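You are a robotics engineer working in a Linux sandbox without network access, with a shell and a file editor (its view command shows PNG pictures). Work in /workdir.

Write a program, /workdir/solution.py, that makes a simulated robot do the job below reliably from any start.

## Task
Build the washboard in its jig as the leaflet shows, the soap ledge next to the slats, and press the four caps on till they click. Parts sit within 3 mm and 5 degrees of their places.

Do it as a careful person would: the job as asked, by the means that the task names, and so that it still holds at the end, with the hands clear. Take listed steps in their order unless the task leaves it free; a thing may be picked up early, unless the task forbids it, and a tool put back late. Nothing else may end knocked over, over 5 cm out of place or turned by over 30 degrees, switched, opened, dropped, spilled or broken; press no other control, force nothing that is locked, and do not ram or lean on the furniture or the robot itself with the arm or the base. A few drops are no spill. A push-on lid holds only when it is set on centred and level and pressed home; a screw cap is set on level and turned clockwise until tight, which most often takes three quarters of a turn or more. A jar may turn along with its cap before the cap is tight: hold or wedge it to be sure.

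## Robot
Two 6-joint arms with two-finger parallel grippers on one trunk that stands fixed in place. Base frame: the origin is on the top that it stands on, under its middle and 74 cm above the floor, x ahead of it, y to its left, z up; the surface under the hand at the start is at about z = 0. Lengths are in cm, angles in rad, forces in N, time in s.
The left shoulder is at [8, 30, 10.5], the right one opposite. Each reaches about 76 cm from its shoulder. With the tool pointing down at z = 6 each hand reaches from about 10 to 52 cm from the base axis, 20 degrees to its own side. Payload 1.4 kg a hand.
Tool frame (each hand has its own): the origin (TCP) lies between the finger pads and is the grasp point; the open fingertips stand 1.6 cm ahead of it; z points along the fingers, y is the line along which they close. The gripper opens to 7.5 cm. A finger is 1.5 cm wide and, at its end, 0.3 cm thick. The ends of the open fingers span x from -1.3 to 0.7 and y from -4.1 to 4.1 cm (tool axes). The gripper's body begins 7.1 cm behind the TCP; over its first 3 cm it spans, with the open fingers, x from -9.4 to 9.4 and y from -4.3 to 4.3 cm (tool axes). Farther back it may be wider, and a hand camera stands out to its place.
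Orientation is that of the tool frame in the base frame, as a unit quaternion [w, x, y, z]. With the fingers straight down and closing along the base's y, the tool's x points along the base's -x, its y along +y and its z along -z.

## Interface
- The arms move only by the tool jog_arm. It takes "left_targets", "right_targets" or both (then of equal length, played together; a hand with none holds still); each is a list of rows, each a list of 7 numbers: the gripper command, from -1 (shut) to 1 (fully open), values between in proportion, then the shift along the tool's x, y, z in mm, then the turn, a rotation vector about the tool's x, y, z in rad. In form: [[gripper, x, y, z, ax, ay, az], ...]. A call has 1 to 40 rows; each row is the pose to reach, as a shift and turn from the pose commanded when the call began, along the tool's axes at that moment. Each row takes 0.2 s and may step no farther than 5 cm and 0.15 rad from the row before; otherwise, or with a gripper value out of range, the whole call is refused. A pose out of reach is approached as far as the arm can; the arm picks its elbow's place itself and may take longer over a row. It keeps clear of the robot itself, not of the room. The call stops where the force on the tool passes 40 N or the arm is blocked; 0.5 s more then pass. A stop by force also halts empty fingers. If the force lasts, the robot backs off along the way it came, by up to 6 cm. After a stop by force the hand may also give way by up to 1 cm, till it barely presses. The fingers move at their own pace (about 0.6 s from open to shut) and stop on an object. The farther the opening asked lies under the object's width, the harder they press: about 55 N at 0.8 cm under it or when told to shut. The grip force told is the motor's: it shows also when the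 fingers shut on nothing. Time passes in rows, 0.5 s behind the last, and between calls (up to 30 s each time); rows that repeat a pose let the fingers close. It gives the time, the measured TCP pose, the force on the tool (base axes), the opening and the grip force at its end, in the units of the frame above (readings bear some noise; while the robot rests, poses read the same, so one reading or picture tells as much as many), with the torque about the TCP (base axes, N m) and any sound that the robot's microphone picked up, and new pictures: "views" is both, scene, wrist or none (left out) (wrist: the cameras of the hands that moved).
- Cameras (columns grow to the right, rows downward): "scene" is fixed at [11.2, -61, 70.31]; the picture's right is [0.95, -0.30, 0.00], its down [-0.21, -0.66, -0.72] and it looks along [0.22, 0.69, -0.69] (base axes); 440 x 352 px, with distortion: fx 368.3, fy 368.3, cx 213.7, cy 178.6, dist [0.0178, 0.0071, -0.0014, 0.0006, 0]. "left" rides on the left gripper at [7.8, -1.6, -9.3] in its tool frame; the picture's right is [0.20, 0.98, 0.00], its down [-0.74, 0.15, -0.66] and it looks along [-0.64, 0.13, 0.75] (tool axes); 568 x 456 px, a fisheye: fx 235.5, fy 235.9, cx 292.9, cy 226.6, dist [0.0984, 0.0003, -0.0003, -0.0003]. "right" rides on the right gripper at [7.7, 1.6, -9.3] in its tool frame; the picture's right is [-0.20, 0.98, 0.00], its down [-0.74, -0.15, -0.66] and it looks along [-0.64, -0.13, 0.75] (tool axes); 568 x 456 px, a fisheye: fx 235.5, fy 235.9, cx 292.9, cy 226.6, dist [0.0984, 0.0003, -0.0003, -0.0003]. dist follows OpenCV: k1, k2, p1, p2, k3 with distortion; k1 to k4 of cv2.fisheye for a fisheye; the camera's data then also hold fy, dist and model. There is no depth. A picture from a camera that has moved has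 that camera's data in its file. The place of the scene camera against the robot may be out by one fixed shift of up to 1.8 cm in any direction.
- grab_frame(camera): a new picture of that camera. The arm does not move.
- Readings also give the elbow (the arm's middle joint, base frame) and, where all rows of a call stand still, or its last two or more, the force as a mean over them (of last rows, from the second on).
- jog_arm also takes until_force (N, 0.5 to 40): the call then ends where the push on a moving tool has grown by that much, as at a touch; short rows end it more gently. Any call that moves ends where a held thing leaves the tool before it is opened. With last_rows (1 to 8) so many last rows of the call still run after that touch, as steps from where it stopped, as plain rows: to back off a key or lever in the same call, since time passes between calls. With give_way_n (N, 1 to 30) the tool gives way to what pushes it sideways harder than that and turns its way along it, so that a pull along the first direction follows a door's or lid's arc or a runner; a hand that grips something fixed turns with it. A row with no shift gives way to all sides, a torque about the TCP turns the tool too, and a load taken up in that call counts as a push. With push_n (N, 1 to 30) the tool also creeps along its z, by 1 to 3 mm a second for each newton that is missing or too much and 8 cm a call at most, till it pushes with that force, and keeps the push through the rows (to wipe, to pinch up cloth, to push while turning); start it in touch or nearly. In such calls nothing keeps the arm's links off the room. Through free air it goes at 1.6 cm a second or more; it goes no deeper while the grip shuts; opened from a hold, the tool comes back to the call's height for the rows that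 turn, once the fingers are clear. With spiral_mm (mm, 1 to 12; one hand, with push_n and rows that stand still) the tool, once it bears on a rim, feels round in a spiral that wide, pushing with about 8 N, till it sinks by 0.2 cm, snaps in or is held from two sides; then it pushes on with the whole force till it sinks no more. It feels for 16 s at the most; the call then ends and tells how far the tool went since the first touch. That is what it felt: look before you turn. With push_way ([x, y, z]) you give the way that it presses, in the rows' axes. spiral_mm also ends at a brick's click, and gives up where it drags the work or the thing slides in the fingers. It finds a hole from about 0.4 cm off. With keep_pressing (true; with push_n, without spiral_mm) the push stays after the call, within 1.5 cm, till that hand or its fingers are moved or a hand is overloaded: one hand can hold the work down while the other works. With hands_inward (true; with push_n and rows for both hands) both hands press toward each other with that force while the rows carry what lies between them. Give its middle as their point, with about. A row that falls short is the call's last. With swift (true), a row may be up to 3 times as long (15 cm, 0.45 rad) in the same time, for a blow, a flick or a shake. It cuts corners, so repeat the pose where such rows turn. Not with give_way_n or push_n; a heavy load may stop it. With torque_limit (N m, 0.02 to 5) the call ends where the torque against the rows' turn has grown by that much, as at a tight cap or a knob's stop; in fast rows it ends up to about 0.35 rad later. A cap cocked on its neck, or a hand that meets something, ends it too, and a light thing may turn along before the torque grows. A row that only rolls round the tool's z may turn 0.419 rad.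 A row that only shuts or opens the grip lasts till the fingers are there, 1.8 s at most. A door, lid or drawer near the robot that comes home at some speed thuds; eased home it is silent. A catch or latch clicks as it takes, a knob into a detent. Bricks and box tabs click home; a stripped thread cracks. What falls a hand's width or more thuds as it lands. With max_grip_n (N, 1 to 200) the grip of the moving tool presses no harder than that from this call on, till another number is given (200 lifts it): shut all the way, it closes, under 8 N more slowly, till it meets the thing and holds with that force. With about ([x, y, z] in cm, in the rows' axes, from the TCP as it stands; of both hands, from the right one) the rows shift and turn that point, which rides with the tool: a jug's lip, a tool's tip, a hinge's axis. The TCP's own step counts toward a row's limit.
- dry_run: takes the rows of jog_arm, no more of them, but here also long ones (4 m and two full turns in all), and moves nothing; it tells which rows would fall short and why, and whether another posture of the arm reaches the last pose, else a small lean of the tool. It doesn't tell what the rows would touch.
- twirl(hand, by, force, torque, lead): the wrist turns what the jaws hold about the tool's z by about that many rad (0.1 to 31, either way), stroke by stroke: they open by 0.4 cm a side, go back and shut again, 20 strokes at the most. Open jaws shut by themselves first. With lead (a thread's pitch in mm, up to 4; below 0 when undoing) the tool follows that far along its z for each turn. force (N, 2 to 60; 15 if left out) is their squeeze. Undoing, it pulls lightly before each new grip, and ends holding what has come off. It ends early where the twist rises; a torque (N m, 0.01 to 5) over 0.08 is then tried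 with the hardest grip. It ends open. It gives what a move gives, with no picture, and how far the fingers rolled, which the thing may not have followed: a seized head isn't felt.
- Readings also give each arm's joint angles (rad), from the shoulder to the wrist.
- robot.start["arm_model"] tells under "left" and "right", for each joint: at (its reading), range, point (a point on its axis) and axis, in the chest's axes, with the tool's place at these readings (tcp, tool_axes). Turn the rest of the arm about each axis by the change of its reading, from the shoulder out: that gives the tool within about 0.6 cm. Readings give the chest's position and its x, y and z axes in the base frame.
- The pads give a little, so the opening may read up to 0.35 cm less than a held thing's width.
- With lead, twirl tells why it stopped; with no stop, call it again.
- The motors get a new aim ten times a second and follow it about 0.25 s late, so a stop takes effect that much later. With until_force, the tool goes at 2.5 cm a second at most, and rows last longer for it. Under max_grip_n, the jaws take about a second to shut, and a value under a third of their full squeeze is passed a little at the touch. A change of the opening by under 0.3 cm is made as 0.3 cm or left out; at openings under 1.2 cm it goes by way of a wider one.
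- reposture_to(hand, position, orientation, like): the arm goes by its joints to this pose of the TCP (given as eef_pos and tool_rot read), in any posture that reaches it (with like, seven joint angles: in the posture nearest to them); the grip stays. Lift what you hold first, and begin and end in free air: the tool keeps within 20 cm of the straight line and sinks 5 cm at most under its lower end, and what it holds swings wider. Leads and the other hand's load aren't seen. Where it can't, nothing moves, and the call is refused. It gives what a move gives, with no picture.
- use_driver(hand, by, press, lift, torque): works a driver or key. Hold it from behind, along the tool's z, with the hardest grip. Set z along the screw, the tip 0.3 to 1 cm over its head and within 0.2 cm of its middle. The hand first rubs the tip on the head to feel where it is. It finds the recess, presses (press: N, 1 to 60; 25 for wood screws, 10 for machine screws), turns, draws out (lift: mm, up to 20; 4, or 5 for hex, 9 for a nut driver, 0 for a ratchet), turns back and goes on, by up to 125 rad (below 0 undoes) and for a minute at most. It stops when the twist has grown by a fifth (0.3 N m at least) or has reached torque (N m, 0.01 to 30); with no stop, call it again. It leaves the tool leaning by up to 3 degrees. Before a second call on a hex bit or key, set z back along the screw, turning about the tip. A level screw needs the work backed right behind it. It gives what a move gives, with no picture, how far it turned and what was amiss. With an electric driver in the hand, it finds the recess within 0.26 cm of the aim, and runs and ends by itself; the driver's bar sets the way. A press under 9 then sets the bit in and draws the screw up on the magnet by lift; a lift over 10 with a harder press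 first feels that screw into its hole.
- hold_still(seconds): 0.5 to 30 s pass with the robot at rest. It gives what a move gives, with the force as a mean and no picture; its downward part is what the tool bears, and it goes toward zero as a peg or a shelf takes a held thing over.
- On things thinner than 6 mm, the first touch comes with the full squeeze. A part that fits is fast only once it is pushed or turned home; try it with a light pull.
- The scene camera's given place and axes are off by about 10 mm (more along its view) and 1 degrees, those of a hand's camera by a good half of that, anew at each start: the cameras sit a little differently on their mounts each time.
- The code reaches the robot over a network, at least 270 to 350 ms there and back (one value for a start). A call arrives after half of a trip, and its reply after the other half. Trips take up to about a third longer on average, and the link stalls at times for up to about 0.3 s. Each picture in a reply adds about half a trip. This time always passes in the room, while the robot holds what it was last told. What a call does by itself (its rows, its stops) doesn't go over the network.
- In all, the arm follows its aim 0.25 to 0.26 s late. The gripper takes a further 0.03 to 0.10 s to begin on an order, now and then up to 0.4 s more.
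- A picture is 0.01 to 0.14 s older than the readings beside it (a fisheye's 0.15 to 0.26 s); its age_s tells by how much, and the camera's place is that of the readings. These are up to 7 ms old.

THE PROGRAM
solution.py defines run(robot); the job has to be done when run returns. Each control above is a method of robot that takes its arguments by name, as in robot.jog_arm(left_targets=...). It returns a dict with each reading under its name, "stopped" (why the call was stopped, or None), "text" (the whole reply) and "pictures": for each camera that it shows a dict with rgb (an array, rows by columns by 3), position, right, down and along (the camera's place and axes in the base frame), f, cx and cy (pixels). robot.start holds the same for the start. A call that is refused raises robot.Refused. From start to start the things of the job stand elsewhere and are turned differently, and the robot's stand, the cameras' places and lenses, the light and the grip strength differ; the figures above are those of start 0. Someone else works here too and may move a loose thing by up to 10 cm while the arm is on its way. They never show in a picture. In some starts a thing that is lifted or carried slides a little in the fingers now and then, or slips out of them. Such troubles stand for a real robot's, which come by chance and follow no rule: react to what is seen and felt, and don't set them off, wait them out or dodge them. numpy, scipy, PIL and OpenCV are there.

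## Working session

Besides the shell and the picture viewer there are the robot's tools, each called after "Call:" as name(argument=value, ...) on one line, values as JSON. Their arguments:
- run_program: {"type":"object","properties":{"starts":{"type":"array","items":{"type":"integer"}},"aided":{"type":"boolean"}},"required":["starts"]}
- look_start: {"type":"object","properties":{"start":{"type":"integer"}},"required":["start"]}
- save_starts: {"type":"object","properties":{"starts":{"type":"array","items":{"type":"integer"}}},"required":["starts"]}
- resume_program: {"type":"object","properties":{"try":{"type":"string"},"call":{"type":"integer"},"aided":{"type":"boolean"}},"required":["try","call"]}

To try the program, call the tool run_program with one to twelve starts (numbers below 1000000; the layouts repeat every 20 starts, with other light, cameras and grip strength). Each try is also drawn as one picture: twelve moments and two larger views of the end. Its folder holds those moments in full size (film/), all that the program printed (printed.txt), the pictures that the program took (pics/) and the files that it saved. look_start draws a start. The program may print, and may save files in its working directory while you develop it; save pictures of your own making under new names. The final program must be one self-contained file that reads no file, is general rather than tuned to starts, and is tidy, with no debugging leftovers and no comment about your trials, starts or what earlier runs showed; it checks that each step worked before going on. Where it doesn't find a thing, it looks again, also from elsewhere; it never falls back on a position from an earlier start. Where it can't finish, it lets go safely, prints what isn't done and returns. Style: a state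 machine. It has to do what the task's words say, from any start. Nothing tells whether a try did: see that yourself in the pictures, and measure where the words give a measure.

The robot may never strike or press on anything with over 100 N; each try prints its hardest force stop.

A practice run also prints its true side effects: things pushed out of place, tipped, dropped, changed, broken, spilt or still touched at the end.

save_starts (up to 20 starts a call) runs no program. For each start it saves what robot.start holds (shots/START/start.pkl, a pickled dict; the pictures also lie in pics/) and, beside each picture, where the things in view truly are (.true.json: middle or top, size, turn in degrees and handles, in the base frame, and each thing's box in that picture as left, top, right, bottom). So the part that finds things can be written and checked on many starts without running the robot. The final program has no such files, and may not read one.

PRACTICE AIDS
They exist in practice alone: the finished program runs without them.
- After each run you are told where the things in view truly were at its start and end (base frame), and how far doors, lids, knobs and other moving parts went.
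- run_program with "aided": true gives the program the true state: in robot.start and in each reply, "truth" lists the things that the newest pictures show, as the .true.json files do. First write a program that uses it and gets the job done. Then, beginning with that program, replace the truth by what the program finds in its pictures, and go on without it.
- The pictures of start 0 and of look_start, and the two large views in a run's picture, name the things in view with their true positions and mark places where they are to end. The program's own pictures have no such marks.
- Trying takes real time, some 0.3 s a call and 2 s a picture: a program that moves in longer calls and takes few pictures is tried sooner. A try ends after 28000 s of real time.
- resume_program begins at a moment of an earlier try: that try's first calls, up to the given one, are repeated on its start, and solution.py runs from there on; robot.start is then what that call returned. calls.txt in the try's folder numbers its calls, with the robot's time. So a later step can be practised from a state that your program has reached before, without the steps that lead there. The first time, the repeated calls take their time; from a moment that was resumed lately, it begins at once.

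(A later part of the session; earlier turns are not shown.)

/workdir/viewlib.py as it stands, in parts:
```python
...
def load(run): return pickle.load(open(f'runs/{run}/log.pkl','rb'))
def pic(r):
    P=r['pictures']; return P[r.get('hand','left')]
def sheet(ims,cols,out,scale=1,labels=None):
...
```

```bash
cd /workdir && cat kin.py devlib.py vis.py
```

```text
import numpy as np, pickle
from scipy.spatial.transform import Rotation as Rot
def rot(q): return Rot.from_quat([q[1],q[2],q[3],q[0]]).as_matrix()
DOWN=np.diag([-1.,1.,-1.])
def rv(v): return Rot.from_rotvec(v).as_matrix()
def Rz(d): return rv([0,0,np.radians(d)])
def Ry(d): return rv([0,np.radians(d),0])
def Rx(d): return rv([np.radians(d),0,0])
class Chain:
    def __init__(s,m,chest):
        k=[0,1,3,4,5,6]
        s.at=np.array(m['at'])[k]; s.rng=np.array(m['range'])[k]
        s.pt=np.array(m['point'])[k]+chest; s.ax=np.array(m['axis'])[k]; s.ax/=np.linalg.norm(s.ax,axis=1)[:,None]
        s.tcp=np.array(m['tcp'])+chest; s.R=Rot.from_matrix(np.array(m['tool_axes']).T).as_matrix()
    def fk(s,q,jac=False):
        R=np.eye(3);t=np.zeros(3);A=[];P=[]
        for i in range(6):
            A.append(R@s.ax[i]);P.append(R@s.pt[i]+t)
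            Ri=rv(s.ax[i]*(q[i]-s.at[i]))
            t=t+R@(s.pt[i]-Ri@s.pt[i]);R=R@Ri
        p=R@s.tcp+t;Rt=R@s.R
        if jac:
            A=np.array(A);P=np.array(P)
            return p,Rt,np.vstack([np.cross(A,p-P).T,A.T]),P
        return p,Rt
    def ik(s,p,R,q=None):
        q=s.at.copy() if q is None else np.array(q,float)
        for it in range(60):
            p0,R0,J,_=s.fk(q,True)
            e=np.r_[p-p0,20*Rot.from_matrix(R@R0.T).as_rotvec()]
            if np.abs(e).max()<1e-3: break
            J=J.copy();J[3:]*=20
            dq=np.linalg.solve(J.T@J+0.5*np.eye(6),J.T@e)
            q+=dq*min(1,0.4/np.abs(dq).max())
        return q,np.linalg.norm(e),np.minimum(q-s.rng[:,0],s.rng[:,1]-q)
if __name__=='__main__':
    s=pickle.load(open('shots/0/start.pkl','rb'))
    C={h:Chain(s['arm_model'][h],np.array(s['chest position'])) for h in('left','right')}
    L=pickle.load(open('runs/003_start1/log.pkl','rb'))
    for r in L[::2]:
        for h in C:
            p,R=C[h].fk(np.array(r[h+'_joint angles'])[[0,1,3,4,5,6]])
            print(h,np.round(p-r[h+'_eef_pos'],2),np.round(np.degrees(Rot.from_matrix(R@rot(r[h+'_tool_rot']).T).as_rotvec()),2))
    c=C['left']
    for pitch in (0,5,10,20,30):
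      out=[]
      for rad in (10,15,20,25,30,35,40,45,50,55,60):
        zs=[z for z in np.arange(0,40,0.5) if (lambda a:a[1]<0.01 and a[2].min()>0)(c.ik(np.array([6+rad,30,z]),Ry(-pitch)@DOWN))]
        out.append((rad,(float(min(zs)),float(max(zs))) if zs else None))
      print(pitch,out)
import numpy as np, pickle, os, sys
from scipy.spatial.transform import Rotation as Rot
class Dev:
    def __init__(s,robot):
        s.robot=robot; s.r=robot.start; s.log=[]
        s.C={h:Chain(robot.start['arm_model'][h],np.array(robot.start['chest position'])) for h in('left','right')}
        s.cmd={h:s.pose(h) for h in s.C}; s.g={h:1. for h in s.C}
        s.log.append(dict(robot.start,cmd=dict(s.cmd)))
    def pose(s,h): return np.array(s.r[h+'_eef_pos']),rot(s.r[h+'_tool_rot'])
    def go(s,h,p,R,g=None,views='wrist',step=30,hold=1,tag=None,**kw):
        p=np.array(p,float)
        q,e,m=s.C[h].ik(p,R)
        if e>0.01 or m.min()<0: print('UNREACHABLE',h,p,m.round(2)); return None
        if g is not None: s.g[h]=g
        p0,R0=s.cmd[h]
        d=R0.T@(p-p0)*10; w=Rot.from_matrix(R0.T@R).as_rotvec()
        n=int(max(1,np.ceil(np.linalg.norm(d)/step),np.ceil(np.linalg.norm(w)/0.12)))
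        rows=[[s.g[h],*(d*(i+1)/n),*(w*(i+1)/n)] for i in range(n)]
        rows+= [rows[-1]]*hold
        rows=[[float(v) for v in x] for x in rows]
        r=s.robot.jog_arm(**{h+'_targets':rows},views=views,**kw)
        s.r=r; s.cmd[h]=(p,R)
        pm,Rm=s.pose(h)
        ex=[l for l in r['text'].split('\n') if not l.startswith(('left_','right_','chest','t:')) and 'joints allow' not in l]
        print(len(s.log),h,p.round(2),'err',(pm-p).round(2),np.degrees(Rot.from_matrix(Rm@R.T).as_rotvec()).round(1),'F',r[h+'_contact_force'],'w',r[h+'_width'],r['stopped'] or '',ex or '')
        s.log.append(dict(r,cmd=dict(s.cmd),tag=tag,hand=h))
        return r
    def save(s): pickle.dump(s.log,open('log.pkl','wb'))
def radial(h,p,pitch,yaw=0):
    a=np.degrees(np.arctan2(p[1]-(30 if h=='left' else -30),p[0]-6))
    return Rz(a)@Ry(-pitch)@Rz(yaw-a)@DOWN
import numpy as np, cv2
from scipy.spatial import ConvexHull
from scipy.spatial.transform import Rotation
from scipy.ndimage import gaussian_filter1d

def rv(v): return Rotation.from_rotvec(v).as_matrix()
def pose(p=(0,0,0),R=np.eye(3)):
    T=np.eye(4);T[:3,:3]=R;T[:3,3]=p;return T
def inv(T): return pose(-T[:3,:3].T@T[:3,3],T[:3,:3].T)
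def apply(T,P): return np.asarray(P)@T[:3,:3].T+T[:3,3]
def step(d): return pose(d[:3],rv(d[3:]))
def diff(A,B):
    D=inv(A)@B; return np.r_[D[:3,3],Rotation.from_matrix(D[:3,:3]).as_rotvec()]
def flat(x,y,z,deg): return pose((x,y,z),rv([0,0,np.radians(deg)]))

PAINT=dict(table=(150,128,90),wood=(150,120,78),blue=(38,62,92),teal=(40,105,95),mint=(55,150,135),plate=(72,52,50),yellow=(150,130,30),brass=(120,85,15),white=(160,160,155),black=(25,25,25),hole=(8,25,22))
PID={k:i for i,k in enumerate(PAINT)}
LOGPAINT=np.log(np.array(list(PAINT.values()),float)+12)

def box(x0,x1,y0,y1,z0,z1): return np.array([(x,y,z) for x in(x0,x1) for y in(y0,y1) for z in(z0,z1)],float)
def lathe(x,y,profile,n=20):
    a=np.arange(n)*2*np.pi/n; k=2/(1+np.cos(np.pi/n))
    return np.vstack([np.c_[x+k*r*np.cos(a),y+k*r*np.sin(a),np.full(n,z)] for r,z in profile])
def rounded(x0,x1,y0,y1,z0,z1,r):
    out=[]
    for sx,x in((-1,x0+r),(1,x1-r)):
        for sy,y in((-1,y0+r),(1,y1-r)):
            for a in np.linspace(0,np.pi/2,4):
                d=np.array([sx*np.cos(a),sy*np.sin(a),0])
                out.append(np.array([x,y,z0])+r*d)
                for b in np.linspace(0,np.pi/2,4)[:-1]:
                    out.append(np.array([x,y,z1-r+r*np.sin(b)])+r*np.cos(b)*d)
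            out.append([x,y,z1])
    return np.array(out)

class Shape:
    def __init__(s,pieces,spacing=0.12):
        s.planes=[];s.paint=[];s.weight=[];rows=[];s.bounds=[];base=0
        for k,(pts,paint,wt) in enumerate(pieces):
            h=ConvexHull(pts)
            _,first,face=np.unique(h.equations.round(5)+0.,axis=0,return_index=True,return_inverse=True)
            pl=h.equations[first]; s.planes.append(pl); s.paint.append(PID[paint]); s.weight.append(wt)
            s.bounds.append((pts.min(0),pts.max(0)))
            for a,nb in enumerate(h.neighbors):
                for m,b in enumerate(nb):
                    if face[a]<face[b] and wt>0:
                        i,j=np.delete(h.simplices[a],m); L=np.linalg.norm(pts[j]-pts[i]); n=max(1,int(round(L/spacing)))
                        f=(np.arange(n)+.5)/n
                        rows.append(np.c_[pts[i]+f[:,None]*(pts[j]-pts[i]),np.tile(np.r_[(pts[j]-pts[i])/L,pl[face[a],:3],pl[face[b],:3],k,L/n,base+i,base+j],(n,1)),f])
            base+=len(pts)
        r=np.vstack(rows) if rows else np.zeros((0,17))
        s.P,s.tan,s.na,s.nb=r[:,:3],r[:,3:6],r[:,6:9],r[:,9:12]; s.piece=r[:,12].astype(int); s.len=r[:,13]; s.vi=r[:,14:16].astype(int); s.f=r[:,16]
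        s.sharp=(s.na*s.nb).sum(1)<0.75
        s.verts=np.vstack([p[0] for p in pieces]); s.lo,s.hi=s.verts.min(0),s.verts.max(0)
        s.paint=np.array(s.paint); s.weight=np.array(s.weight,float)

def hits_box(o,rd,lo,hi):
    a=(lo-o)*rd;b=(hi-o)*rd
    far=np.maximum(a,b).min(1)
    return (np.minimum(a,b).max(1)<=far)&(far>0)

def cast(rays,items,table=None):
    """items: (shape, pose in the camera frame). Returns depth, item, paint, normal."""
    n=len(rays);depth=np.full(n,1e3);who=np.full(n,-1);paint=np.full(n,PID['table']);normal=np.zeros((n,3))
    if table is not None:
        up=table[:3,2];c=rays@up
        t=(table[:3,3]@up)/np.where(c<-1e-3,c,-1e-3);depth=np.minimum(t,depth);normal[:]=up
    for k,(sh,T) in enumerate(items):
        R=T[:3,:3];o=-R.T@T[:3,3];d=rays@R;rd=1/np.where(d==0,1e-12,d)
        sub=np.flatnonzero(hits_box(o,rd,sh.lo,sh.hi))
        if not len(sub): continue
        d,rd=d[sub],rd[sub]
        for pl,pa,(lo,hi) in zip(sh.planes,sh.paint,sh.bounds):
            m=np.flatnonzero(hits_box(o,rd,lo,hi))
            if not len(m): continue
            c=d[m]@pl[:,:3].T;c[c==0]=1e-12;t=-(pl[:,:3]@o+pl[:,3])/c
            tin=np.where(c<0,t,-1e9);f=tin.argmax(1);tin=tin[np.arange(len(m)),f];tout=np.where(c>0,t,1e9).min(1)
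            ok=(tin<tout)&(tin>0)&(tin<depth[sub[m]]);i=sub[m[ok]]
            depth[i]=tin[ok];who[i]=k;paint[i]=pa;normal[i]=pl[f[ok],:3]@R.T
    return depth,who,paint,normal

class Lens:
    def __init__(s,p):
        s.f=np.array([p['f'],p['fy']]);s.c=np.array([p['cx'],p['cy']]);s.k=np.array(p['dist'],float)
        s.h,s.w=p['rgb'].shape[:2]
        s.th=np.linspace(0,1.7,2000);s.thd=s.bend(s.th)
    def bend(s,t): return t*np.polyval(np.r_[s.k[::-1],1],t*t)
    def project(s,P):
        r=np.hypot(P[...,0],P[...,1])+1e-12
        return P[...,:2]*(s.bend(np.arctan2(r,P[...,2]))/r)[...,None]*s.f+s.c
    def rays(s,uv):
        m=(uv-s.c)/s.f;r=np.hypot(m[...,0],m[...,1])+1e-12;t=np.interp(r,s.thd,s.th)
        return np.concatenate([m*(np.sin(t)/r)[...,None],np.cos(t)[...,None]],-1)
    def inside(s,uv,margin=4):
        return (uv[:,0]>margin)&(uv[:,0]<s.w-1-margin)&(uv[:,1]>margin)&(uv[:,1]<s.h-1-margin)&(np.hypot(*(uv-s.c).T)<280-margin)

def sample(img,uv):
    return cv2.remap(img,uv[...,0].astype(np.float32),uv[...,1].astype(np.float32),cv2.INTER_CUBIC,borderMode=cv2.BORDER_REPLICATE)

def edges(lens,items,table,pitch=3.0,gap=1.6):
    """Visible edge samples of the items."""
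    rng=np.random.default_rng(0);out=[]
    for k,(sh,T) in enumerate(items):
        if not len(sh.P): continue
        o=-T[:3,:3].T@T[:3,3];v=o-sh.P;fa=(sh.na*v).sum(1)>0;fb=(sh.nb*v).sum(1)>0
        i=np.flatnonzero((fa!=fb)|(fa&fb&sh.sharp));P=apply(T,sh.P[i]);uv=lens.project(P)
        ok=lens.inside(uv)&(P[:,2]>0.5);i,P,uv=i[ok],P[ok],uv[ok]
        t=(lens.project(P+0.01*sh.tan[i]@T[:3,:3].T)-uv)/0.01;L=np.hypot(*t.T)+1e-9
        keep=np.diff(np.floor(np.cumsum(np.minimum(L*sh.len[i]/pitch,1))),prepend=0)>0
        i,P,uv,t=i[keep],P[keep],uv[keep],t[keep]/L[keep,None]
        out.append(np.c_[np.full(len(i),k),i,P,uv,-t[:,1],t[:,0],sh.weight[sh.piece[i]]])
    A=np.vstack(out);E=dict(item=A[:,0].astype(int),idx=A[:,1].astype(int),P=A[:,2:5],uv=A[:,5:7],n=A[:,7:9],w=A[:,9])
    N=len(A);offs=np.array([0,-gap,gap,-0.3,0.3])
    rays=lens.rays(E['uv'][None]+offs[:,None,None]*E['n'][None])
    depth,who,paint,normal=[a.reshape(5,N,*a.shape[1:]) for a in cast(rays.reshape(-1,3),items,table)]
    dist=np.linalg.norm(E['P'],axis=1);X=rays*depth[...,None]
    def same(a,b): return (paint[a]==paint[b])&((normal[a]*normal[b]).sum(1)>0.8)&(np.abs(((X[a]-X[b])*normal[a]).sum(1))<0.08)
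    def alike(a,b): return (who[a]==who[b])&(paint[a]==paint[b])&(np.abs(depth[a]-depth[b])<0.06*dist)
    seen=np.minimum(depth[3],depth[4])>dist*0.99-0.05
    clean=(same(1,3)|(alike(1,3)&(paint[1]!=paint[2])))&(same(2,4)|(alike(2,4)&(paint[1]!=paint[2])))
    ok=seen&~same(1,2)&~same(3,4)&clean
    E.update(pa=paint[1],pb=paint[2],wa=who[1],wb=who[2],na=normal[1],nb=normal[2])
    return {k:v[ok] for k,v in E.items()}

def along_normal(lens,E):
    """Change of the offset along the normal with the point (camera frame)."""
    return np.stack([((lens.project(E['P']+e)-E['uv'])*E['n']).sum(1)/1e-3 for e in np.eye(3)*1e-3],1)

def render(lens,items,table,stride=1):
    u,v=np.meshgrid(np.arange(0,lens.w,stride),np.arange(0,lens.h,stride))
    d,who,paint,n=cast(lens.rays(np.stack([u,v],-1).reshape(-1,2).astype(float)),items,table)
    return [a.reshape(u.shape+a.shape[1:]) for a in(d,who,paint,n)]

RES=0.5
GAMMA=1.0
def responses(img,E,reach):
    """Edge evidence along each sample's normal, from -reach to reach px."""
    s=np.arange(-reach-3,reach+3+1e-6,RES);t=E['n'][:,::-1]*[1,-1]
    c=sum(sample(img,E['uv'][:,None]+s[None,:,None]*E['n'][:,None]+k*t[:,None]) for k in(-1,0,1))/3
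    g=gaussian_filter1d(np.maximum(c,0)**GAMMA,0.7/RES,axis=1,order=1)[:,6:-6]/RES
    L=np.log(np.maximum(gaussian_filter1d(c,0.7/RES,axis=1),0)+12)
    o=L[:,10:-2]-L[:,2:-10];d=(LOGPAINT[E['pb']]-LOGPAINT[E['pa']])[:,None]
    oc=o-o.mean(2,keepdims=True);dc=d-d.mean(2,keepdims=True)
    tol=0.10+0.45*np.linalg.norm(dc,axis=2)
    match=np.exp(-0.5*(np.linalg.norm(oc-0.85*dc,axis=2)/tol)**2-0.5*((o-0.85*d).mean(2)/0.8)**2)
    mag=np.linalg.norm(g,axis=2)
    return mag,match,np.linalg.norm(o,axis=2),o

def peaks(mag,match,size,reach,keep=4):
    top=(mag[:,1:-1]>mag[:,:-2])&(mag[:,1:-1]>=mag[:,2:])
    q=np.where(top,(match*size**2/(size**2+0.2**2))[:,1:-1],0)
    j=np.argsort(-q,1)[:,:keep];r=np.arange(len(q))[:,None]
    a,b,c=mag[r,j],mag[r,j+1],mag[r,j+2]
    return -reach+RES*(j+1+np.clip(0.5*(a-c)/np.minimum(a-2*b+c,-1e-9),-1,1)),q[r,j]

def anneal(J,w,at,q,P,sigmas,starts=1,seed=0):
    """Best x ~ N(0, P) for offsets J x to meet the candidate edges; returns x, its score, and each sample's weight and aim."""
    Pi=np.linalg.inv(P);X=np.zeros((starts,len(P)))
    X[1:]=np.random.default_rng(seed).multivariate_normal(np.zeros(len(P)),P,starts-1)
    for sg in sigmas:
        e=at[None]-(X@J.T)[...,None];k=q*np.exp(-0.5*(e/sg)**2);tot=k.sum(2)
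        W=w*tot/(tot+0.12);aim=(k*at).sum(2)/(tot+1e-12)
        H=(J.T*(W/(NOISE*sg**2))[:,None])@J+Pi
        X=np.linalg.solve(H,((W*aim/(NOISE*sg**2))@J)[...,None])[...,0]
    e=at[None]-(X@J.T)[...,None];tot=(q*np.exp(-0.5*(e/sg)**2)).sum(2)
    score=(w*np.log1p(tot/0.12)).sum(1)/NOISE-0.5*((X@Pi)*X).sum(1);b=score.argmax()
    return X[b],score[b],W[b],aim[b]
NOISE=6.
def twist_rows(g,P,T):
    """Rows for a small step of the frame T (in its own axes) that carries the points P."""
    return np.c_[g@T[:3,:3],np.cross(P-T[:3,3],g)@T[:3,:3]]
```

```bash
cd /workdir && cat geo.py ba.py bag.py viewlib.py mk.sh
```

```text
from vis import *
G0=dict(jl=15.25,jw=10.5,jh=2.0,ph=2.6,py=7.3,pi=1.32,po=1.8,pe=14.12,pE=14.6,pa=12.2,
 sw=1.2,sl=14.,sb=0.9,sh=1.6,sth=1.6,snear=-9.2,sfar=12.0,t0=-6.1,tp=3.0,tt=0.15,stn=-10.2,stf=13.0,r1=0.31,z1=2.5,r2=0.21,z2=3.3,
 cw=1.2,cl=12.8,ch=0.9,chx=11.6,chr=0.37,
 ll=8.5,lw=1.3,lh=0.7,rl=5.7,rw=0.7,rh=2.0,rr=0.5,lz=1.6,
 nw=2.7,n0=-2.3,n1=-1.3,nl=5.5,nh=2.0,nr=0.4,m0=-1.1,m1=2.5,ml=5.5,
 kr=0.9,kh=1.5,kc=0.25,kt=0.65,
 bh=0.4,bx=15.,by=10.5,brx=9.0,brw=0.4,bry=10.,brh=1.6,
 ah=0.4,ax=15.,ay=12.,ar0=-4.0,ar1=10.0,arw=0.4,arx0=-14.5,arx1=14.5,apy=-9.8,apx=-11.,apr=0.18,aph=1.1,arh=1.6)
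def pieces(g):
    g=type('G',(),g);M={}
    M['jig']=[(box(-g.jl,g.jl,-g.jw,g.jw,0,g.jh),'plate',1)]
    for sx in(-1,1):
        for y in(-g.py,g.py):
            M['jig'].append((box(sx*g.pe,sx*g.pE,y-g.po,y+g.po,g.jh,g.ph),'yellow',1))
            for sy in(-1,1): M['jig'].append((box(sx*g.pa,sx*g.pe,y+sy*g.pi,y+sy*g.po,g.jh,g.ph),'yellow',1))
    S=[(box(-g.sl,g.sl,-g.sw,g.sw,0,g.sb),'wood',1),(box(-g.sl,g.snear,-g.sw,g.sw,g.sb,g.sh),'wood',1),(box(g.sfar,g.sl,-g.sw,g.sw,g.sb,g.sh),'wood',1)]
    S+=[(box(g.t0+i*g.tp-g.tt,g.t0+i*g.tp+g.tt,-g.sw,g.sw,g.sb,g.sth),'wood',1) for i in range(5)]
    for x in(g.stn,g.stf):
        S+=[(lathe(x,0,[(g.r1,g.sh),(g.r1,g.z1-0.12),(g.r2,g.z1)],12),'brass',1),(lathe(x,0,[(g.r2,g.z1),(g.r2,g.z2-0.12),(g.r2-0.1,g.z2)],12),'brass',1)]
    M['stile']=S
    M['strip']=[(box(-g.cl,g.cl,-g.cw,g.cw,0,g.ch),'teal',1)]+[(lathe(x,0,[(g.chr,g.ch-0.002),(g.chr,g.ch+0.002)],16),'hole',1) for x in(-g.chx,g.chx)]
    M['slat']=[(box(-g.lw,g.lw,-g.ll,g.ll,0,g.lh),'wood',1),(rounded(-g.rw,g.rw,-g.rl,g.rl,g.lh,g.rh,g.rr),'wood',.3)]
    M['name']=[(box(-g.nw,g.nw,-g.ll,g.ll,0,g.lh),'wood',1),(rounded(g.n0,g.n1,-g.nl,g.nl,g.lh,g.nh,g.nr),'wood',.3),(box(g.m0,g.m1,-g.ml,g.ml,g.lh,g.lh+0.004),'mint',1)]
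    M['cap']=[(lathe(0,0,[(g.kr,-g.kh/2),(g.kr,g.kh/2-g.kc),(g.kt,g.kh/2)]),'white',1)]
    M['stile board']=[(box(-g.bx,g.bx,-g.by,g.by,0,g.bh),'blue',1)]+[(box(x-g.brw,x+g.brw,-g.bry,g.bry,g.bh,g.brh),'wood',1) for x in(-g.brx,g.brx)]
    M['slat board']=[(box(-g.ax,g.ax,-g.ay,g.ay,0,g.ah),'blue',1)]+[(box(g.arx0,g.arx1,y-g.arw,y+g.arw,g.ah,g.arh),'wood',1) for y in(g.ar0,g.ar1)]
    M['slat board']+=[(lathe(g.apx+5*i,g.apy,[(g.apr,g.ah),(g.apr,g.aph)],8),'wood',0) for i in range(4)]
    return M
KIND={'notched stile':'stile','cover strip':'strip','ribbed slat':'slat','name board':'name','stud cap':'cap','washboard jig':'jig','stile board':'stile board','slat board':'slat board'}
def truth_bodies(things):
    out=[]
    for t in things:
        if t['name'] not in KIND: continue
        k=KIND[t['name']];x,y,z=t['centre']
        z={'cap':z,'slat':1.6,'name':1.6}.get(k,t['foot_top_z'][0])
        out.append([k,flat(x,y,z,t['yaw']+90)])
    return out
def cam_pose(p):
    R=Rotation.from_matrix(np.c_[p['right'],p['down'],p['along']]).as_matrix()
    return pose(p['position'],R)
def overlay(rgb,uv,scale=2,col=None,crop=None):
    im=cv2.resize(np.ascontiguousarray(rgb),None,fx=scale,fy=scale,interpolation=cv2.INTER_CUBIC)
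    for i,p in enumerate(uv):
        q=((p+0.5)*scale-0.5).round().astype(int)
        if 0<=q[0]<im.shape[1]-1 and 0<=q[1]<im.shape[0]-1: im[q[1]:q[1]+2,q[0]:q[0]+2]=(255,0,0) if col is None else col[i]
    return im
from geo import *
from viewlib import *
import sys,time,json
def gripmask(L,h):
    a=np.array([r['pictures'][h]['rgb'].max(2) for r in L if h in r['pictures'] and r[h+'_width']>7.4]).astype(float)
    m=(np.percentile(a,85,axis=0)<62).astype(np.uint8)
    return cv2.dilate(cv2.morphologyEx(m,cv2.MORPH_OPEN,np.ones((2,2))),np.ones((9,9)))>0
def meas(lens,img,mask,M,B,C,reach,pitch=3.):
    Ci=inv(C);items=[(M[k],Ci@T) for k,T in B]
    E=edges(lens,items,Ci,pitch)
    ok=~mask[E['uv'][:,1].round().astype(int),E['uv'][:,0].round().astype(int)]&(np.linalg.norm(E['P'],axis=1)<45)
    E={k:v[ok] for k,v in E.items()}
    mag,match,size,o=responses(img,E,reach);at,q=peaks(mag,match,size,reach,6 if reach>8 else 3)
    g=along_normal(lens,E)
    return E,g,at,q,items
def fitcam(lens,img,mask,M,B,C,coarse=True):
    for reach,sig,starts,sc in ([(30,[12,9,7,5,4,3,3,2,2],40,1),(12,[5,4,3,2,2,1.5,1.5],20,.4)] if coarse else [])+[(5,[2,1.5,1,1,.8,.8],1,.2)]:
        E,g,at,q,_=meas(lens,img,mask,M,B,C,reach,6. if reach>8 else 3.)
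        J=-twist_rows(g,E['P'],np.eye(4));P=np.diag(np.r_[[.8]*3,[.035]*3]**2)*sc**2
        x,s,W,aim=anneal(J,E['w'],at,q,P,sig,starts);C=C@step(x)
    return C,W.sum()/E['w'].sum()
if __name__=='__main__':
    L=load('005_start1');th={}
    for r in L:
        for t in r['truth']: th[(t['name'],tuple(t['centre']))]=t
    B=truth_bodies(th.values());B=[b for b in B if not(b[0]=='cap' and b[1][2,3]<1)]
    M={k:Shape(v) for k,v in pieces(G0).items()}
    masks={h:gripmask(L,h) for h in('left','right')}
    cams={}
    for i in range(6,len(L)):
        p=pic(L[i]);lens=Lens(p);C0=cam_pose(p);t=time.time()
        C,f=fitcam(lens,p['rgb'].astype(np.float32),masks[L[i]['hand']],M,B,C0)
        d=diff(C0,C);print(i,d[:3].round(2),np.degrees(d[3:]).round(1),round(f,2),round(time.time()-t,2));cams[i]=C
    pickle.dump((G0,B,cams,masks),open('ba0.pkl','wb'))
from geo import *
from kin import rot
from viewlib import *
np.set_printoptions(suppress=True,precision=2,linewidth=200)
F0=dict(xn=.7,xn2=.7,zt=1.6,t0=.18,f0=-.35,zk=-1.2,tk=.65,fk=-2.9,ik=0.02,zs=-5.1,ts=2.3,fs=-5.5,i_s=.3,zb=-6.1,tb=2.35,i0=0.)
def finger(g,s):
    g=type('G',(),g)
    def lv(z,xn,xf,yi,yo,xo=None): return [(xn,s*yi,z),(xn,s*yo,z),(xf,s*yi,z),(xf if xo is None else xo,s*yo,z)]
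    a=lv(g.zt,g.xn,g.f0,g.i0,g.t0);k=lv(g.zk,g.xn,g.fk,g.ik,g.tk);sh=lv(g.zs,g.xn,g.fs,g.i_s,g.ts);b=lv(g.zb,g.xn,g.fs,g.i_s,g.tb)
    return [(np.array(a+k),'black',1),(np.array(k+sh),'black',1),(np.array(sh+b),'black',0)]
def palm(h):
    return [(box(-5.5,1.0,-4.6,4.6,-9.,-5.9),'black',0),(box(-5,0.9,-6.2,6.2,-6.9,-5.9),'black',0),(box(-3,3,-3.,3.,-16,-9),'black',0)]
frames=[]
L=load('006_start1')
for i in range(1,15):
    h=L[i]['hand'];frames.append((('a',h),h,L[i]))
for s in range(40):
    r=pickle.load(open(f'shots/{s}/start.pkl','rb'))
    for h in('left','right'): frames.append(((s,h),h,r))
X0={};X={}
for key,h,r in frames:
    X0[key]=inv(pose(r[h+'_eef_pos'],rot(r[h+'_tool_rot'])))@cam_pose(r['pictures'][h]);X[key]=X0[key].copy()
def meas(g,M,h,r,Xc,reach):
    p=r['pictures'][h];lens=Lens(p);w=r[h+'_width'];Xi=inv(Xc)
    items=[(M[s],Xi@pose((0,s*w/2,0))) for s in(-1,1)]+[(M[0],Xi)]
    E=edges(lens,items,None);ok=(E['wa']<0)|(E['wb']<0);E={k:v[ok] for k,v in E.items()}
    img=p['rgb'].astype(np.float32)
    mag,match,size,o=responses(img,E,reach)
    sgn=np.where(E['wa']<0,-1,1)[:,None];match=1/(1+np.exp(-(sgn*o.mean(2)-0.25)/0.08))
    at,q=peaks(mag,match,size,reach,4)
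    return E,along_normal(lens,E),at,q,items
def model(g): return {-1:Shape(finger(g,-1)),1:Shape(finger(g,1)),0:Shape(palm(0))}
g=dict(F0);M=model(g)
for key,h,r in frames:
    if key[0]=='a' and r[h+'_width']<7: continue
    for reach,sig,st,sc in[(30,[12,9,7,5,4,3,3,2,2],30,1),(10,[4,3,2,2,1.5,1.5],10,.3)]:
        E,gr,at,q,_=meas(g,M,h,r,X[key],reach)
        x,*_=anneal(-twist_rows(gr,E['P'],np.eye(4)),E['w'],at,q,np.diag(np.r_[[.5]*3,[.008]*3]**2)*sc**2,sig,st);X[key]=X[key]@step(x)
keys=list(g);nk=len(keys);ids=list(X);g0=dict(g)
for reach,sg in[(8,3),(8,3),(6,2),(6,2),(5,1.5),(4,1),(4,1),(3,.8),(3,.8),(3,.8)]:
    M=model(g);n=nk+6*len(ids);H=np.zeros((n,n));b=np.zeros(n);rs=[];ws=[]
    dV={s:np.stack([(np.vstack([p[0] for p in finger({**g,k:g[k]+1e-3},s)])-M[s].verts)/1e-3 for k in keys],2) for s in(-1,1)}
    for key,h,r in frames:
        E,gr,at,q,items=meas(g,M,h,r,X[key],reach)
        k=q*np.exp(-0.5*(at/sg)**2);tot=k.sum(1);W=tot/(tot+0.12);aim=(k*at).sum(1)/(tot+1e-12)
        J=np.zeros((len(W),nk+6))
        for m,s in enumerate((-1,1)):
            sh,T=items[m];sel=E['item']==m;ix=E['idx'][sel];f=sh.f[ix][:,None,None]
            J[sel,:nk]=np.einsum('ni,nik->nk',gr[sel]@T[:3,:3],dV[s][sh.vi[ix,0]]*(1-f)+dV[s][sh.vi[ix,1]]*f)
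        J[:,nk:]=-twist_rows(gr,E['P'],np.eye(4));ix=np.r_[np.arange(nk),nk+6*ids.index(key)+np.arange(6)];Wn=W/(6*sg**2)
        H[np.ix_(ix,ix)]+=(J.T*Wn)@J;b[ix]+=J.T@(Wn*aim);rs.append(aim);ws.append(W)
    pr=np.r_[[dict(xn=.001,zt=.001,i0=.02).get(k,.5) for k in keys],np.tile([.5,.5,.5,.01,.01,.01],len(ids))]
    x0=np.r_[[g0[k]-g[k] for k in keys],np.concatenate([diff(X[k],X0[k]) for k in ids])]
    x=np.linalg.solve(H+np.diag(pr**-2.),b+x0/pr**2)
    for j,k in enumerate(keys): g[k]+=x[j]
    for c,k in enumerate(ids): X[k]=X[k]@step(x[nk+6*c:][:6])
    rs=np.concatenate(rs);ws=np.concatenate(ws);print(sg,np.sqrt((ws*rs**2).sum()/ws.sum()),ws.mean())
print({k:round(float(v),3) for k,v in g.items()})
for h in('left','right'):
    D=np.array([np.r_[X[k][:3,3]-X0[k][:3,3],np.degrees(diff(X0[k],X[k])[3:])] for k in ids if k[1]==h]);print(h,'mean',D.mean(0),'sd',D.std(0),'max',np.abs(D).max(0),'start1',D[0],D[2])
pickle.dump((g,X),open('bag.pkl','wb'))
M=model(g);ims=[]
for i in(0,3,9,14,15,35):
    key,h,r=frames[i];E,gr,at,q,items=meas(g,M,h,r,X[key],3);tot=(q*np.exp(-0.5*(at/.7)**2)).sum(1)
    rgb=r['pictures'][h]['rgb'].copy();d,who,_,_=render(Lens(r['pictures'][h]),items,None);rgb[who>=0,2]+=50
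    ims.append(overlay(rgb,E['uv'],1,[(0,255,0) if t>.12 else(255,0,0) for t in tot])[150:])
sheet(ims,3,'v/a.png')
import pickle, numpy as np, cv2
from PIL import Image
def load(run): return pickle.load(open(f'runs/{run}/log.pkl','rb'))
def pic(r):
    P=r['pictures']; return P[r.get('hand','left')]
def sheet(ims,cols,out,scale=1,labels=None):
    ims=[cv2.resize(np.ascontiguousarray(i),None,fx=scale,fy=scale,interpolation=cv2.INTER_CUBIC if scale>1 else cv2.INTER_AREA) for i in ims]
    h=max(i.shape[0] for i in ims);w=max(i.shape[1] for i in ims)
    M=np.zeros((h*((len(ims)+cols-1)//cols),w*cols,3),np.uint8)
    for k,i in enumerate(ims):
        if labels is not None: cv2.putText(i,str(labels[k]),(3,16),0,0.55,(255,0,255),2)
        M[(k//cols)*h:(k//cols)*h+i.shape[0],(k%cols)*w:(k%cols)*w+i.shape[1]]=i
    Image.fromarray(M).save(out)
#!/bin/bash
( sed '/^if __name__/,$d' kin.py; cat devlib.py; cat $1 ) > solution.py
```

View /workdir/start0/pics/000_scene.png

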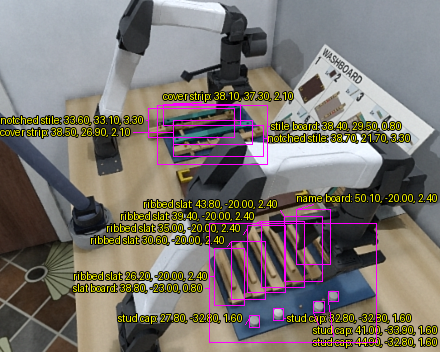

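```bash
cd /workdir && cat ba2.py && python -c "
import pickle
g,B,cams,masks,B0=pickle.load(open('ba2.pkl','rb'))
print({k:round(float(v),3) for k,v in g.items()})
g,X=pickle.load(open('bag.pkl','rb'))
print({k:round(float(v),3) for k,v in g.items()})
s=pickle.load(open('shots/0/start.pkl','rb'))
print(s['arm_model'])
print(s['text'])
"; cat shots/0/pics/*scene.true.json | head -80; ls shots/0 shots/0/pics; ls v
```

```text
from ba import *
import geo
FIX=dict(jl=.03,jw=.03,ph=.03,sw=.015,sl=.02,z2=.03,cw=.015,cl=.02,ch=.03,ll=.02,lw=.02,nw=.02,kr=.02,kh=.03,bx=.03,by=.03,ax=.03,ay=.03,brh=.03,arh=.03,lz=1e-4)
def run(frames,g,B,cams,masks,sched,B0,intr=None):
    keys=list(g);nk=len(keys);nb=len(B);ids=list(cams)
    for reach,sg in sched:
        pc=pieces(g);M={k:Shape(v) for k,v in pc.items()}
        dV={k:np.zeros((len(M[k].verts),3,nk)) for k in M}
        for j,key in enumerate(keys):
            p2=pieces({**g,key:g[key]+1e-3})
            for k in M: dV[k][:,:,j]=(np.vstack([p[0] for p in p2[k]])-M[k].verts)/1e-3
        n=nk+6*nb+4+6*len(ids);H=np.zeros((n,n));b=np.zeros(n);res=[];ws=[];stat={}
        for ci,i in enumerate(ids):
            h,p=frames[i];lens=Lens(p)
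            E,gr,at,q,items=meas(lens,p['rgb'].astype(np.float32),masks[h],M,B,cams[i],reach)
            k=q*np.exp(-0.5*(at/sg)**2);tot=k.sum(1);W=E['w']*tot/(tot+0.12);aim=(k*at).sum(1)/(tot+1e-12)
            J=np.zeros((len(W),nk+6*nb+4+6))
            for m,(sh,T) in enumerate(items):
                s=E['item']==m;ix=E['idx'][s]
                if not s.any(): continue
                f=sh.f[ix][:,None,None];dP=dV[B[m][0]][sh.vi[ix,0]]*(1-f)+dV[B[m][0]][sh.vi[ix,1]]*f
                J[s,:nk]=np.einsum('ni,nik->nk',gr[s]@T[:3,:3],dP)
                J[s,nk+6*m:nk+6*m+6]=twist_rows(gr[s],E['P'][s],T)
                stat.setdefault(B[m][0],[]).append(np.c_[W[s],aim[s],E['w'][s]])
            o=nk+6*nb
            if intr:
                J[:,o:o+2]=E['n'];J[:,o+2]=((E['uv']-lens.c)*E['n']).sum(1)/235
                dl=(LOGPAINT[E['pb']]-LOGPAINT[E['pa']]).mean(1);J[:,o+3]=np.tanh(dl*2)
            J[:,-6:]=-twist_rows(gr,E['P'],np.eye(4))
            ix=np.r_[np.arange(o+4),o+4+6*ci+np.arange(6)];Wn=W/(6*max(sg,0.5)**2)
            H[np.ix_(ix,ix)]+=(J.T*Wn)@J;b[ix]+=J.T@(Wn*aim);res.append(aim);ws.append(W)
        pr=np.r_[[FIX.get(k,0.3) for k in keys],np.tile([.04,.04,.02,.001,.001,.006],nb),[2,2,2,1],np.tile([1,1,1,.05,.05,.05],len(ids))]
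        x0=np.r_[[geo.G0[k]-g[k] if k in FIX else 0 for k in keys],np.concatenate([diff(B[m][1],B0[m][1]) for m in range(nb)]),np.zeros(4+6*len(ids))]
        Hh=H+np.diag(pr**-2.);x=np.linalg.solve(Hh,b+x0/pr**2);sd=np.sqrt(np.diag(np.linalg.inv(Hh)))
        for j,k in enumerate(keys): g[k]+=x[j]
        for m in range(nb): B[m][1]=B[m][1]@step(x[nk+6*m:nk+6*m+6])
        for ci,i in enumerate(ids): cams[i]=cams[i]@step(x[o+4+6*ci:][:6])
        res=np.concatenate(res);ws=np.concatenate(ws)
        print(reach,sg,'rms',np.sqrt((ws*res**2).sum()/ws.sum()).round(3),'w',ws.mean().round(3),'intr',x[o:o+4].round(2),flush=True)
    print(' '.join('%s=%.3f(%d)'%(k,g[k],sd[j]*1000) for j,k in enumerate(keys)))
    for k,v in stat.items():
        v=np.vstack(v);print(k,len(v),'sup %.2f rms %.2f'%(v[:,0].sum()/v[:,2].sum(),np.sqrt((v[:,0]*v[:,1]**2).sum()/v[:,0].sum())),end='; ')
    return g,B,cams
def show(frames,g,B,cams,masks,I,out,scale=1.5):
    M={k:Shape(v) for k,v in pieces(g).items()};ims=[]
    for i in I:
        h,p=frames[i];E,gr,at,q,items=meas(Lens(p),p['rgb'].astype(np.float32),masks[h],M,B,cams[i],3)
        tot=(q*np.exp(-0.5*(at/.7)**2)).sum(1)
        ims.append(overlay(p['rgb'],E['uv'],scale,[(0,255,0) if t>0.12 else (255,0,0) for t in tot])[::-1,::-1])
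    sheet(ims,2,out)
if __name__=='__main__':
    import copy
    L=load('005_start1');frames={i:(L[i]['hand'],pic(L[i])) for i in range(1,len(L))}
    g,B,cams,masks=pickle.load(open('ba0.pkl','rb'));B0=copy.deepcopy(B);g=dict(g)
    run(frames,g,B,cams,masks,[(10,4),(10,4),(8,3),(8,3),(6,2),(6,2),(6,1.5),(4,1.2),(4,1),(3,.8),(3,.8)],B0)
    pickle.dump((g,B,cams,masks,B0),open('ba1.pkl','wb'))
    show(frames,g,B,cams,masks,(7,21,23,36),'v/a.png')
{'jl': 15.243, 'jw': 10.463, 'jh': 1.696, 'ph': 2.551, 'py': 7.293, 'pi': 1.263, 'po': 1.984, 'pe': 14.072, 'pE': 14.799, 'pa': 11.64, 'sw': 1.199, 'sl': 14.004, 'sb': 0.626, 'sh': 1.485, 'sth': 1.475, 'snear': -9.06, 'sfar': 11.521, 't0': -6.204, 'tp': 3.007, 'tt': 0.157, 'stn': -10.407, 'stf': 12.829, 'r1': 0.385, 'z1': 2.419, 'r2': 0.262, 'z2': 3.245, 'cw': 1.195, 'cl': 12.81, 'ch': 0.85, 'chx': 11.62, 'chr': 0.447, 'll': 8.493, 'lw': 1.292, 'lh': 0.714, 'rl': 5.939, 'rw': 0.589, 'rh': 2.09, 'rr': 0.465, 'lz': 1.6, 'nw': 2.706, 'n0': -2.535, 'n1': -1.452, 'nl': 5.925, 'nh': 2.051, 'nr': 0.357, 'm0': -1.058, 'm1': 2.552, 'ml': 5.885, 'kr': 0.908, 'kh': 1.508, 'kc': 0.398, 'kt': 0.574, 'bh': 0.624, 'bx': 14.993, 'by': 10.488, 'brx': 9.028, 'brw': 0.478, 'bry': 9.977, 'brh': 1.466, 'ah': 0.659, 'ax': 14.988, 'ay': 11.998, 'ar0': -4.302, 'ar1': 10.31, 'arw': 0.469, 'arx0': -14.283, 'arx1': 15.075, 'apy': -9.8, 'apx': -11.0, 'apr': 0.18, 'aph': 1.1, 'arh': 1.505}
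{'xn': 0.7, 'xn2': 0.7, 'zt': 1.6, 't0': 0.26, 'f0': -0.511, 'zk': -1.094, 'tk': 0.739, 'fk': -2.843, 'ik': 0.074, 'zs': -4.702, 'ts': 2.239, 'fs': -6.095, 'i_s': 0.312, 'zb': -6.1, 'tb': 2.35, 'i0': -0.005}
{'left': {'at': [0.00628, 0.44803, 0.0, 1.35856, 1.35856, 1.56713, 0.00768], 'range': [[-2.58309, 3.01942], [-1.53589, 2.05949], [0.0, 0.0], [0.03491, 3.05433], [-1.53589, 1.53589], [0.03491, 3.10669], [-2.05949, 2.05949]], 'point': [[6.0, 30.0, -4.09], [8.0, 29.98, 0.0], [8.0, 29.98, 0.0], [19.44, 29.91, 23.8], [44.66, 29.75, 23.91], [48.43, 29.73, 16.42], [44.4, 29.74, 12.98]], 'axis': [[0.0, 0.0, -1.0], [0.0064, 1.0, 0.0], [0.0, 0.0, 0.0], [0.0064, 1.0, 0.0], [0.0064, 1.0, 0.0], [0.9997, -0.0064, -0.0235], [0.0236, 0.0036, 0.9997]], 'slides': [False, False, False, False, False, False, False], 'tcp': [39.69, 29.69, -0.01], 'tool_axes': [[-0.9997, -0.0013, 0.0236], [-0.0014, 1.0, -0.0036], [-0.0236, -0.0036, -0.9997]]}, 'right': {'at': [0.00733, 0.46722, 0.0, 1.29032, 1.41895, 1.56573, 0.00541], 'range': [[-2.58309, 3.01942], [-1.53589, 2.05949], [0.0, 0.0], [0.03491, 3.05433], [-1.53589, 1.53589], [0.03491, 3.10669], [-2.05949, 2.05949]], 'point': [[6.0, -30.0, -4.09], [8.0, -29.98, 0.0], [8.0, -29.98, 0.0], [19.89, -29.9, 23.57], [45.08, -29.71, 24.92], [48.77, -29.69, 17.39], [44.7, -29.7, 14.0]], 'axis': [[0.0, 0.0, 1.0], [-0.0073, 1.0, 0.0], [0.0, 0.0, 0.0], [-0.0073, 1.0, 0.0], [-0.0073, 1.0, 0.0], [-0.9994, -0.0073, 0.035], [-0.035, 0.0048, -0.9994]], 'slides': [False, False, False, False, False, False, False], 'tcp': [39.84, -29.65, 1.06], 'tool_axes': [[-0.9994, -0.0018, 0.035], [-0.0016, 1.0, 0.0049], [-0.035, 0.0048, -0.9994]]}}
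t: 0.0
left_eef_pos: [39.68, 29.69, 10.48]
left_tool_rot: [-0.012, -0.001, 1.0, -0.002]
left_contact_force: [0.5, -0.2, 0.1]
left_wrist_torque: [-0.02, 0.03, 0.01]
left_width: 7.49
left_gripper_force: 0.0
left_joint angles: [0.007, 0.449, 0.0, 1.358, 1.358, 1.567, 0.007]
left_elbow: [19.39, 29.91, 34.31]
right_eef_pos: [39.83, -29.64, 11.56]
right_tool_rot: [-0.018, -0.001, 1.0, 0.003]
right_contact_force: [-0.2, -0.4, -0.8]
right_wrist_torque: [-0.02, -0.02, -0.02]
right_width: 7.49
right_gripper_force: 0.1
right_joint angles: [0.007, 0.468, 0.0, 1.29, 1.419, 1.566, 0.005]
right_elbow: [19.89, -29.9, 34.1]
chest position: [0.0, -0.01, 10.51]
chest axes: [[1.0, 0.0, 0.0], [0.0, 1.0, 0.0], [0.0, 0.0, 1.0]]
{"time_s": 0.0, "things": [{"name": "notched stile", "centre": [33.6, 33.1, 3.3], "size": [2.4, 28.0, 3.3], "yaw": -87.0, "tilt": 0, "foot_top_z": [1.6, 4.9], "box": [148, 108, 234, 137]}, {"name": "cover strip", "centre": [38.1, 37.3, 2.1], "size": [2.4, 25.6, 0.9], "yaw": -88.0, "tilt": 0, "foot_top_z": [1.6, 2.5], "box": [163, 104, 240, 125]}, {"name": "notched stile", "centre": [38.7, 21.7, 3.3], "size": [2.4, 28.0, 3.3], "yaw": -88.0, "tilt": 0, "foot_top_z": [1.6, 4.9], "box": [173, 125, 263, 156]}, {"name": "cover strip", "centre": [38.5, 26.9, 2.1], "size": [2.4, 25.6, 0.9], "yaw": -88.0, "tilt": 0, "foot_top_z": [1.6, 2.5], "box": [173, 120, 252, 144]}, {"name": "ribbed slat", "centre": [26.2, -20.0, 2.4], "size": [17.0, 2.6, 2.6], "yaw": -90.0, "tilt": 0, "foot_top_z": [1.1, 3.7], "box": [214, 248, 244, 305]}, {"name": "ribbed slat", "centre": [30.6, -20.0, 2.4], "size": [17.0, 2.6, 2.6], "yaw": -90.0, "tilt": 0, "foot_top_z": [1.1, 3.7], "box": [231, 241, 265, 299]}, {"name": "ribbed slat", "centre": [35.0, -20.0, 2.4], "size": [17.0, 2.6, 2.6], "yaw": -90.0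, "tilt": 0, "foot_top_z": [1.1, 3.7], "box": [247, 225, 285, 292]}, {"name": "ribbed slat", "centre": [39.4, -20.0, 2.4], "size": [17.0, 2.6, 2.6], "yaw": -90.0, "tilt": 0, "foot_top_z": [1.1, 3.7], "box": [261, 221, 304, 287]}, {"name": "ribbed slat", "centre": [43.8, -20.0, 2.4], "size": [17.0, 2.6, 2.6], "yaw": -90.0, "tilt": 0, "foot_top_z": [1.1, 3.7], "box": [284, 216, 322, 281]}, {"name": "name board", "centre": [50.1, -20.0, 2.4], "size": [17.0, 5.4, 2.6], "yaw": -90.0, "tilt": 0, "foot_top_z": [1.1, 3.7], "box": [296, 209, 330, 264]}, {"name": "stud cap", "centre": [27.8, -32.8, 1.6], "size": [1.8, 1.8, 1.5], "yaw": 90.0, "tilt": 0, "foot_top_z": [0.8, 2.3], "box": [249, 315, 259, 327]}, {"name": "stud cap", "centre": [32.8, -32.8, 1.6], "size": [1.8, 1.8, 1.5], "yaw": 90.0, "tilt": 0, "foot_top_z": [0.8, 2.3], "box": [273, 308, 283, 320]}, {"name": "stud cap", "centre": [41.0, -33.9, 1.6], "size": [1.8, 1.8, 1.5], "yaw": 92.0, "tilt": 0, "foot_top_z": [0.8, 2.3], "box": [313, 301, 324, 312]}, {"name": "stud cap", "centre": [44.9, -32.8, 1.6], "size": [1.8, 1.8, 1.5], "yaw": 86.0, "tilt": 0, "foot_top_z": [0.8, 2.3], "box": [328, 291, 338, 301]}, {"name": "stile board", "centre": [38.4, 29.5, 0.8], "size": [21.0, 30.0, 1.6], "yaw": -88.0, "tilt": 0, "foot_top_z": [0.0, 1.6], "box": [157, 105, 267, 164]}, {"name": "slat board", "centre": [38.8, -23.0, 0.8], "size": [24.0, 30.0, 1.6], "yaw": -90.0, "tilt": 0, "foot_top_z": [0.0, 1.6], "box": [209, 223, 376, 342]}]}shots/0:
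pics
start.pkl

shots/0/pics:
000_left.json
000_left.png
000_left.true.json
000_right.json
000_right.png
000_right.true.json
000_scene.json
000_scene.png
000_scene.true.json
a.png
b.png
```

```bash
cd /workdir && python -c "
from viewlib import *
L=load('005_start1')
for i,r in enumerate(L):
    if i: print(i,r['hand'],r['tag'],np.round(r['cmd'][r['hand']][0],1))
ims=[pic(L[i])['rgb'] for i in (7,14,21,28,36,44)]
sheet(ims,3,'v/a.png',1,(7,14,21,28,36,44))
"; cat e2.py e3.py
```

```text
1 left None [40. 20. 18.]
2 left None [45.  6. 22.]
3 left None [52.  6. 24.]
4 left None [45. -4. 22.]
5 left None [45. -5. 18.]
6 left None [36. -5. 14.]
7 left None [30. -5. 10.]
8 left None [30.  0.  6.]
9 left None [30.  0.  6.]
10 left None [ 30. -14.   7.]
11 left None [45.  0.  8.]
12 left None [45.  0.  8.]
13 left None [40. -3. 10.]
14 left None [36.  2. 12.]
15 left None [36. 14. 12.]
16 left None [36. 14. 12.]
17 left None [28. 14.  8.]
18 left None [36. 14.  8.]
19 left None [46. 14.  8.]
20 left None [46. 14.  8.]
21 left None [36. 14.  8.]
22 left None [26. 14.  8.]
23 left None [28. 16.  8.]
24 left None [36. 16.  8.]
25 left None [46. 16.  8.]
26 left None [36. 22.  8.]
27 left None [28. 24.  8.]
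28 left None [46. 24.  8.]
29 left None [36. 40. 12.]
30 right None [ 30. -45.  12.]
31 right None [ 36. -35.  12.]
32 right None [ 26. -30.   8.]
33 right None [ 36. -30.   8.]
34 right None [ 48. -30.   8.]
35 right None [ 44. -30.   8.]
36 right None [ 48. -36.   7.]
37 right None [ 38. -36.   7.]
38 right None [ 28. -36.   7.]
39 right None [ 30. -36.   7.]
40 right None [ 38. -28.   7.]
41 right None [ 48. -28.   7.]
42 right None [ 46. -42.   5.]
43 right None [ 47. -49.   4.]
44 right None [ 34. -42.   5.]
45 right None [ 30. -42.  12.]
46 right None [32. -8. 10.]
47 right None [32. -8. 10.]
48 right None [42. -8. 10.]
def run(robot):
    D=Dev(robot)
    def g(h,p,pitch,yaw=0,**k): return D.go(h,p,radial(h,p,pitch,yaw),**k)
    for h,y in(('left',36),('right',-36)):
        for gg in (1,.5,0,-.5,-.8,-1,1):
            D.go(h,[42,y,26],Ry(-65)@DOWN,g=gg,hold=4,tag='open')
    # cross views
    for yaw in (0,45,90,-45,-90):
        D.go('left',[32,8,14],Rz(yaw)@DOWN if yaw<60 else Rz(70)@DOWN,views='none')
        D.go('right',[30,-10,13],Rz(90)@Ry(-42)@DOWN,tag='cross')
    g('right',[32,-40,12],0,views='none')
    p0=np.array([38,-2,9.]);R0=radial('left',p0,20)
    D.go('left',p0,R0)
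    for ax in range(3):
        for d in [.05,.1,.15,.2,.3,.4,.5,.4,.3,.25,.2,.15,.1,.05,0,-.1,-.2,-.1,0]:
            D.go('left',p0+d*np.eye(3)[ax],R0,views='none',hold=0,tag='stair%d'%ax)
    c=D.C['left'];q0=c.ik(p0,R0)[0]
    for j in range(6):
        for d in (.06,0,-.06,0):
            D.go('left',*c.fk(q0+d*np.eye(6)[j]),views='wrist' if d==0 else 'none',tag='back%d'%j)
    g('left',[34,36,12],0,views='none')
    p0=np.array([33,-9,9.]);R0=radial('right',p0,0,80)
    D.go('right',p0,R0)
    c=D.C['right'];q0=c.ik(p0,R0)[0]
    for j in range(6):
        for d in (.06,0,-.06,0):
            D.go('right',*c.fk(q0+d*np.eye(6)[j]),views='wrist' if d==0 else 'none',tag='back%d'%j)
    D.save()
    print('\n'*60)
def run(robot):
    np.set_printoptions(suppress=True,linewidth=200)
    D=Dev(robot);h='right';c=D.C[h]
    rng=np.random.default_rng(0)
    def play(Q,**kw):
        p0,R0=D.cmd[h];rows=[]
        for q in Q:
            p,R=c.fk(q);rows.append([D.g[h]]+[float(v) for v in np.r_[R0.T@(p-p0)*10,Rot.from_matrix(R0.T@R).as_rotvec()]])
        D.r=robot.jog_arm(**{h+'_targets':rows},**kw);D.cmd[h]=(p,R);D.log.append(dict(D.r,cmd=dict(D.cmd),hand=h))
        return D.r
    def qm(): return c.ik(*D.pose(h))[0]
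    p0=np.array([38,-7,8.]);R0=radial(h,p0,5,85)
    D.go(h,[34,-30,11],DOWN,views='none');D.go(h,p0,R0,g=-1,views='none');q0=c.ik(p0,R0)[0]
    A=np.array([5,11,11,9,8,10])*1e-3
    for name,amp,n,rep in(('none',0,0,1),('a1 n8',1,8,1),('a1.5 n8',1.5,8,1),('a2 n12',2,12,1),('a1.5 n8 r2',1.5,8,2),('a1.2 n16',1.2,16,1)):
        E=[];P=[]
        for k in range(8):
            q=q0+rng.normal(0,0.012,6)
            Q=[q]+[q+A*amp*(-1)**i*(1-0.7*i/n) for i in range(n) for _ in range(rep)]+[q,q]
            play(Q,views='none');E.append(qm()-q);P.append(D.pose(h)[0]-D.cmd[h][0])
        E=np.array(E)*1e3;P=np.array(P)*10
        print(name,'mean',E.mean(0).round(1),'sd',E.std(0).round(1),'mm mean',P.mean(0).round(2),'sd',P.std(0).round(2))
    # drift at rest
    for k in range(6):
        D.r=robot.hold_still(seconds=0.5 if k<3 else 3);print('rest',(qm()-q).round(4)*1e3,D.r[h+'_eef_pos'],D.r[h+'_contact_force'],D.r[h+'_wrist_torque'])
    # press on the plate
    for z in (4.5,4,3.5,3,2.5,2,1.5,1,0,-1,0,1,2,3,4):
        D.go(h,[38,-7,z],R0,views='none',hold=4)
        q=c.ik(*D.cmd[h])[0];m=qm();J=c.fk(m,True)[2];J[:3]/=100
        print('   dq',((m-q)*1e3).round(),'tau',(J.T@np.r_[D.r[h+'_contact_force'],D.r[h+'_wrist_torque']]).round(2))
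    # force stop: where does the command end up?
    D.go(h,[38,-7,6],R0,views='none')
    D.go(h,[38,-7,0],R0,views='none',until_force=12,step=3)
    print(D.r['text'])
    print(D.pose(h)[0]);D.cmd[h]=D.pose(h)
    D.go(h,[38,-7,7],R0,views='none',hold=3)
    D.go(h,[38,-7,4],R0,views='none',hold=3)
    D.go(h,[38,-7,4],R0,views='none',hold=12,push_n=15)
    print(D.r['text'])
    D.cmd[h]=D.pose(h)
    D.go(h,[38,-7,7],R0,views='none',hold=3)
    D.save()
    print('\n'*200)
```

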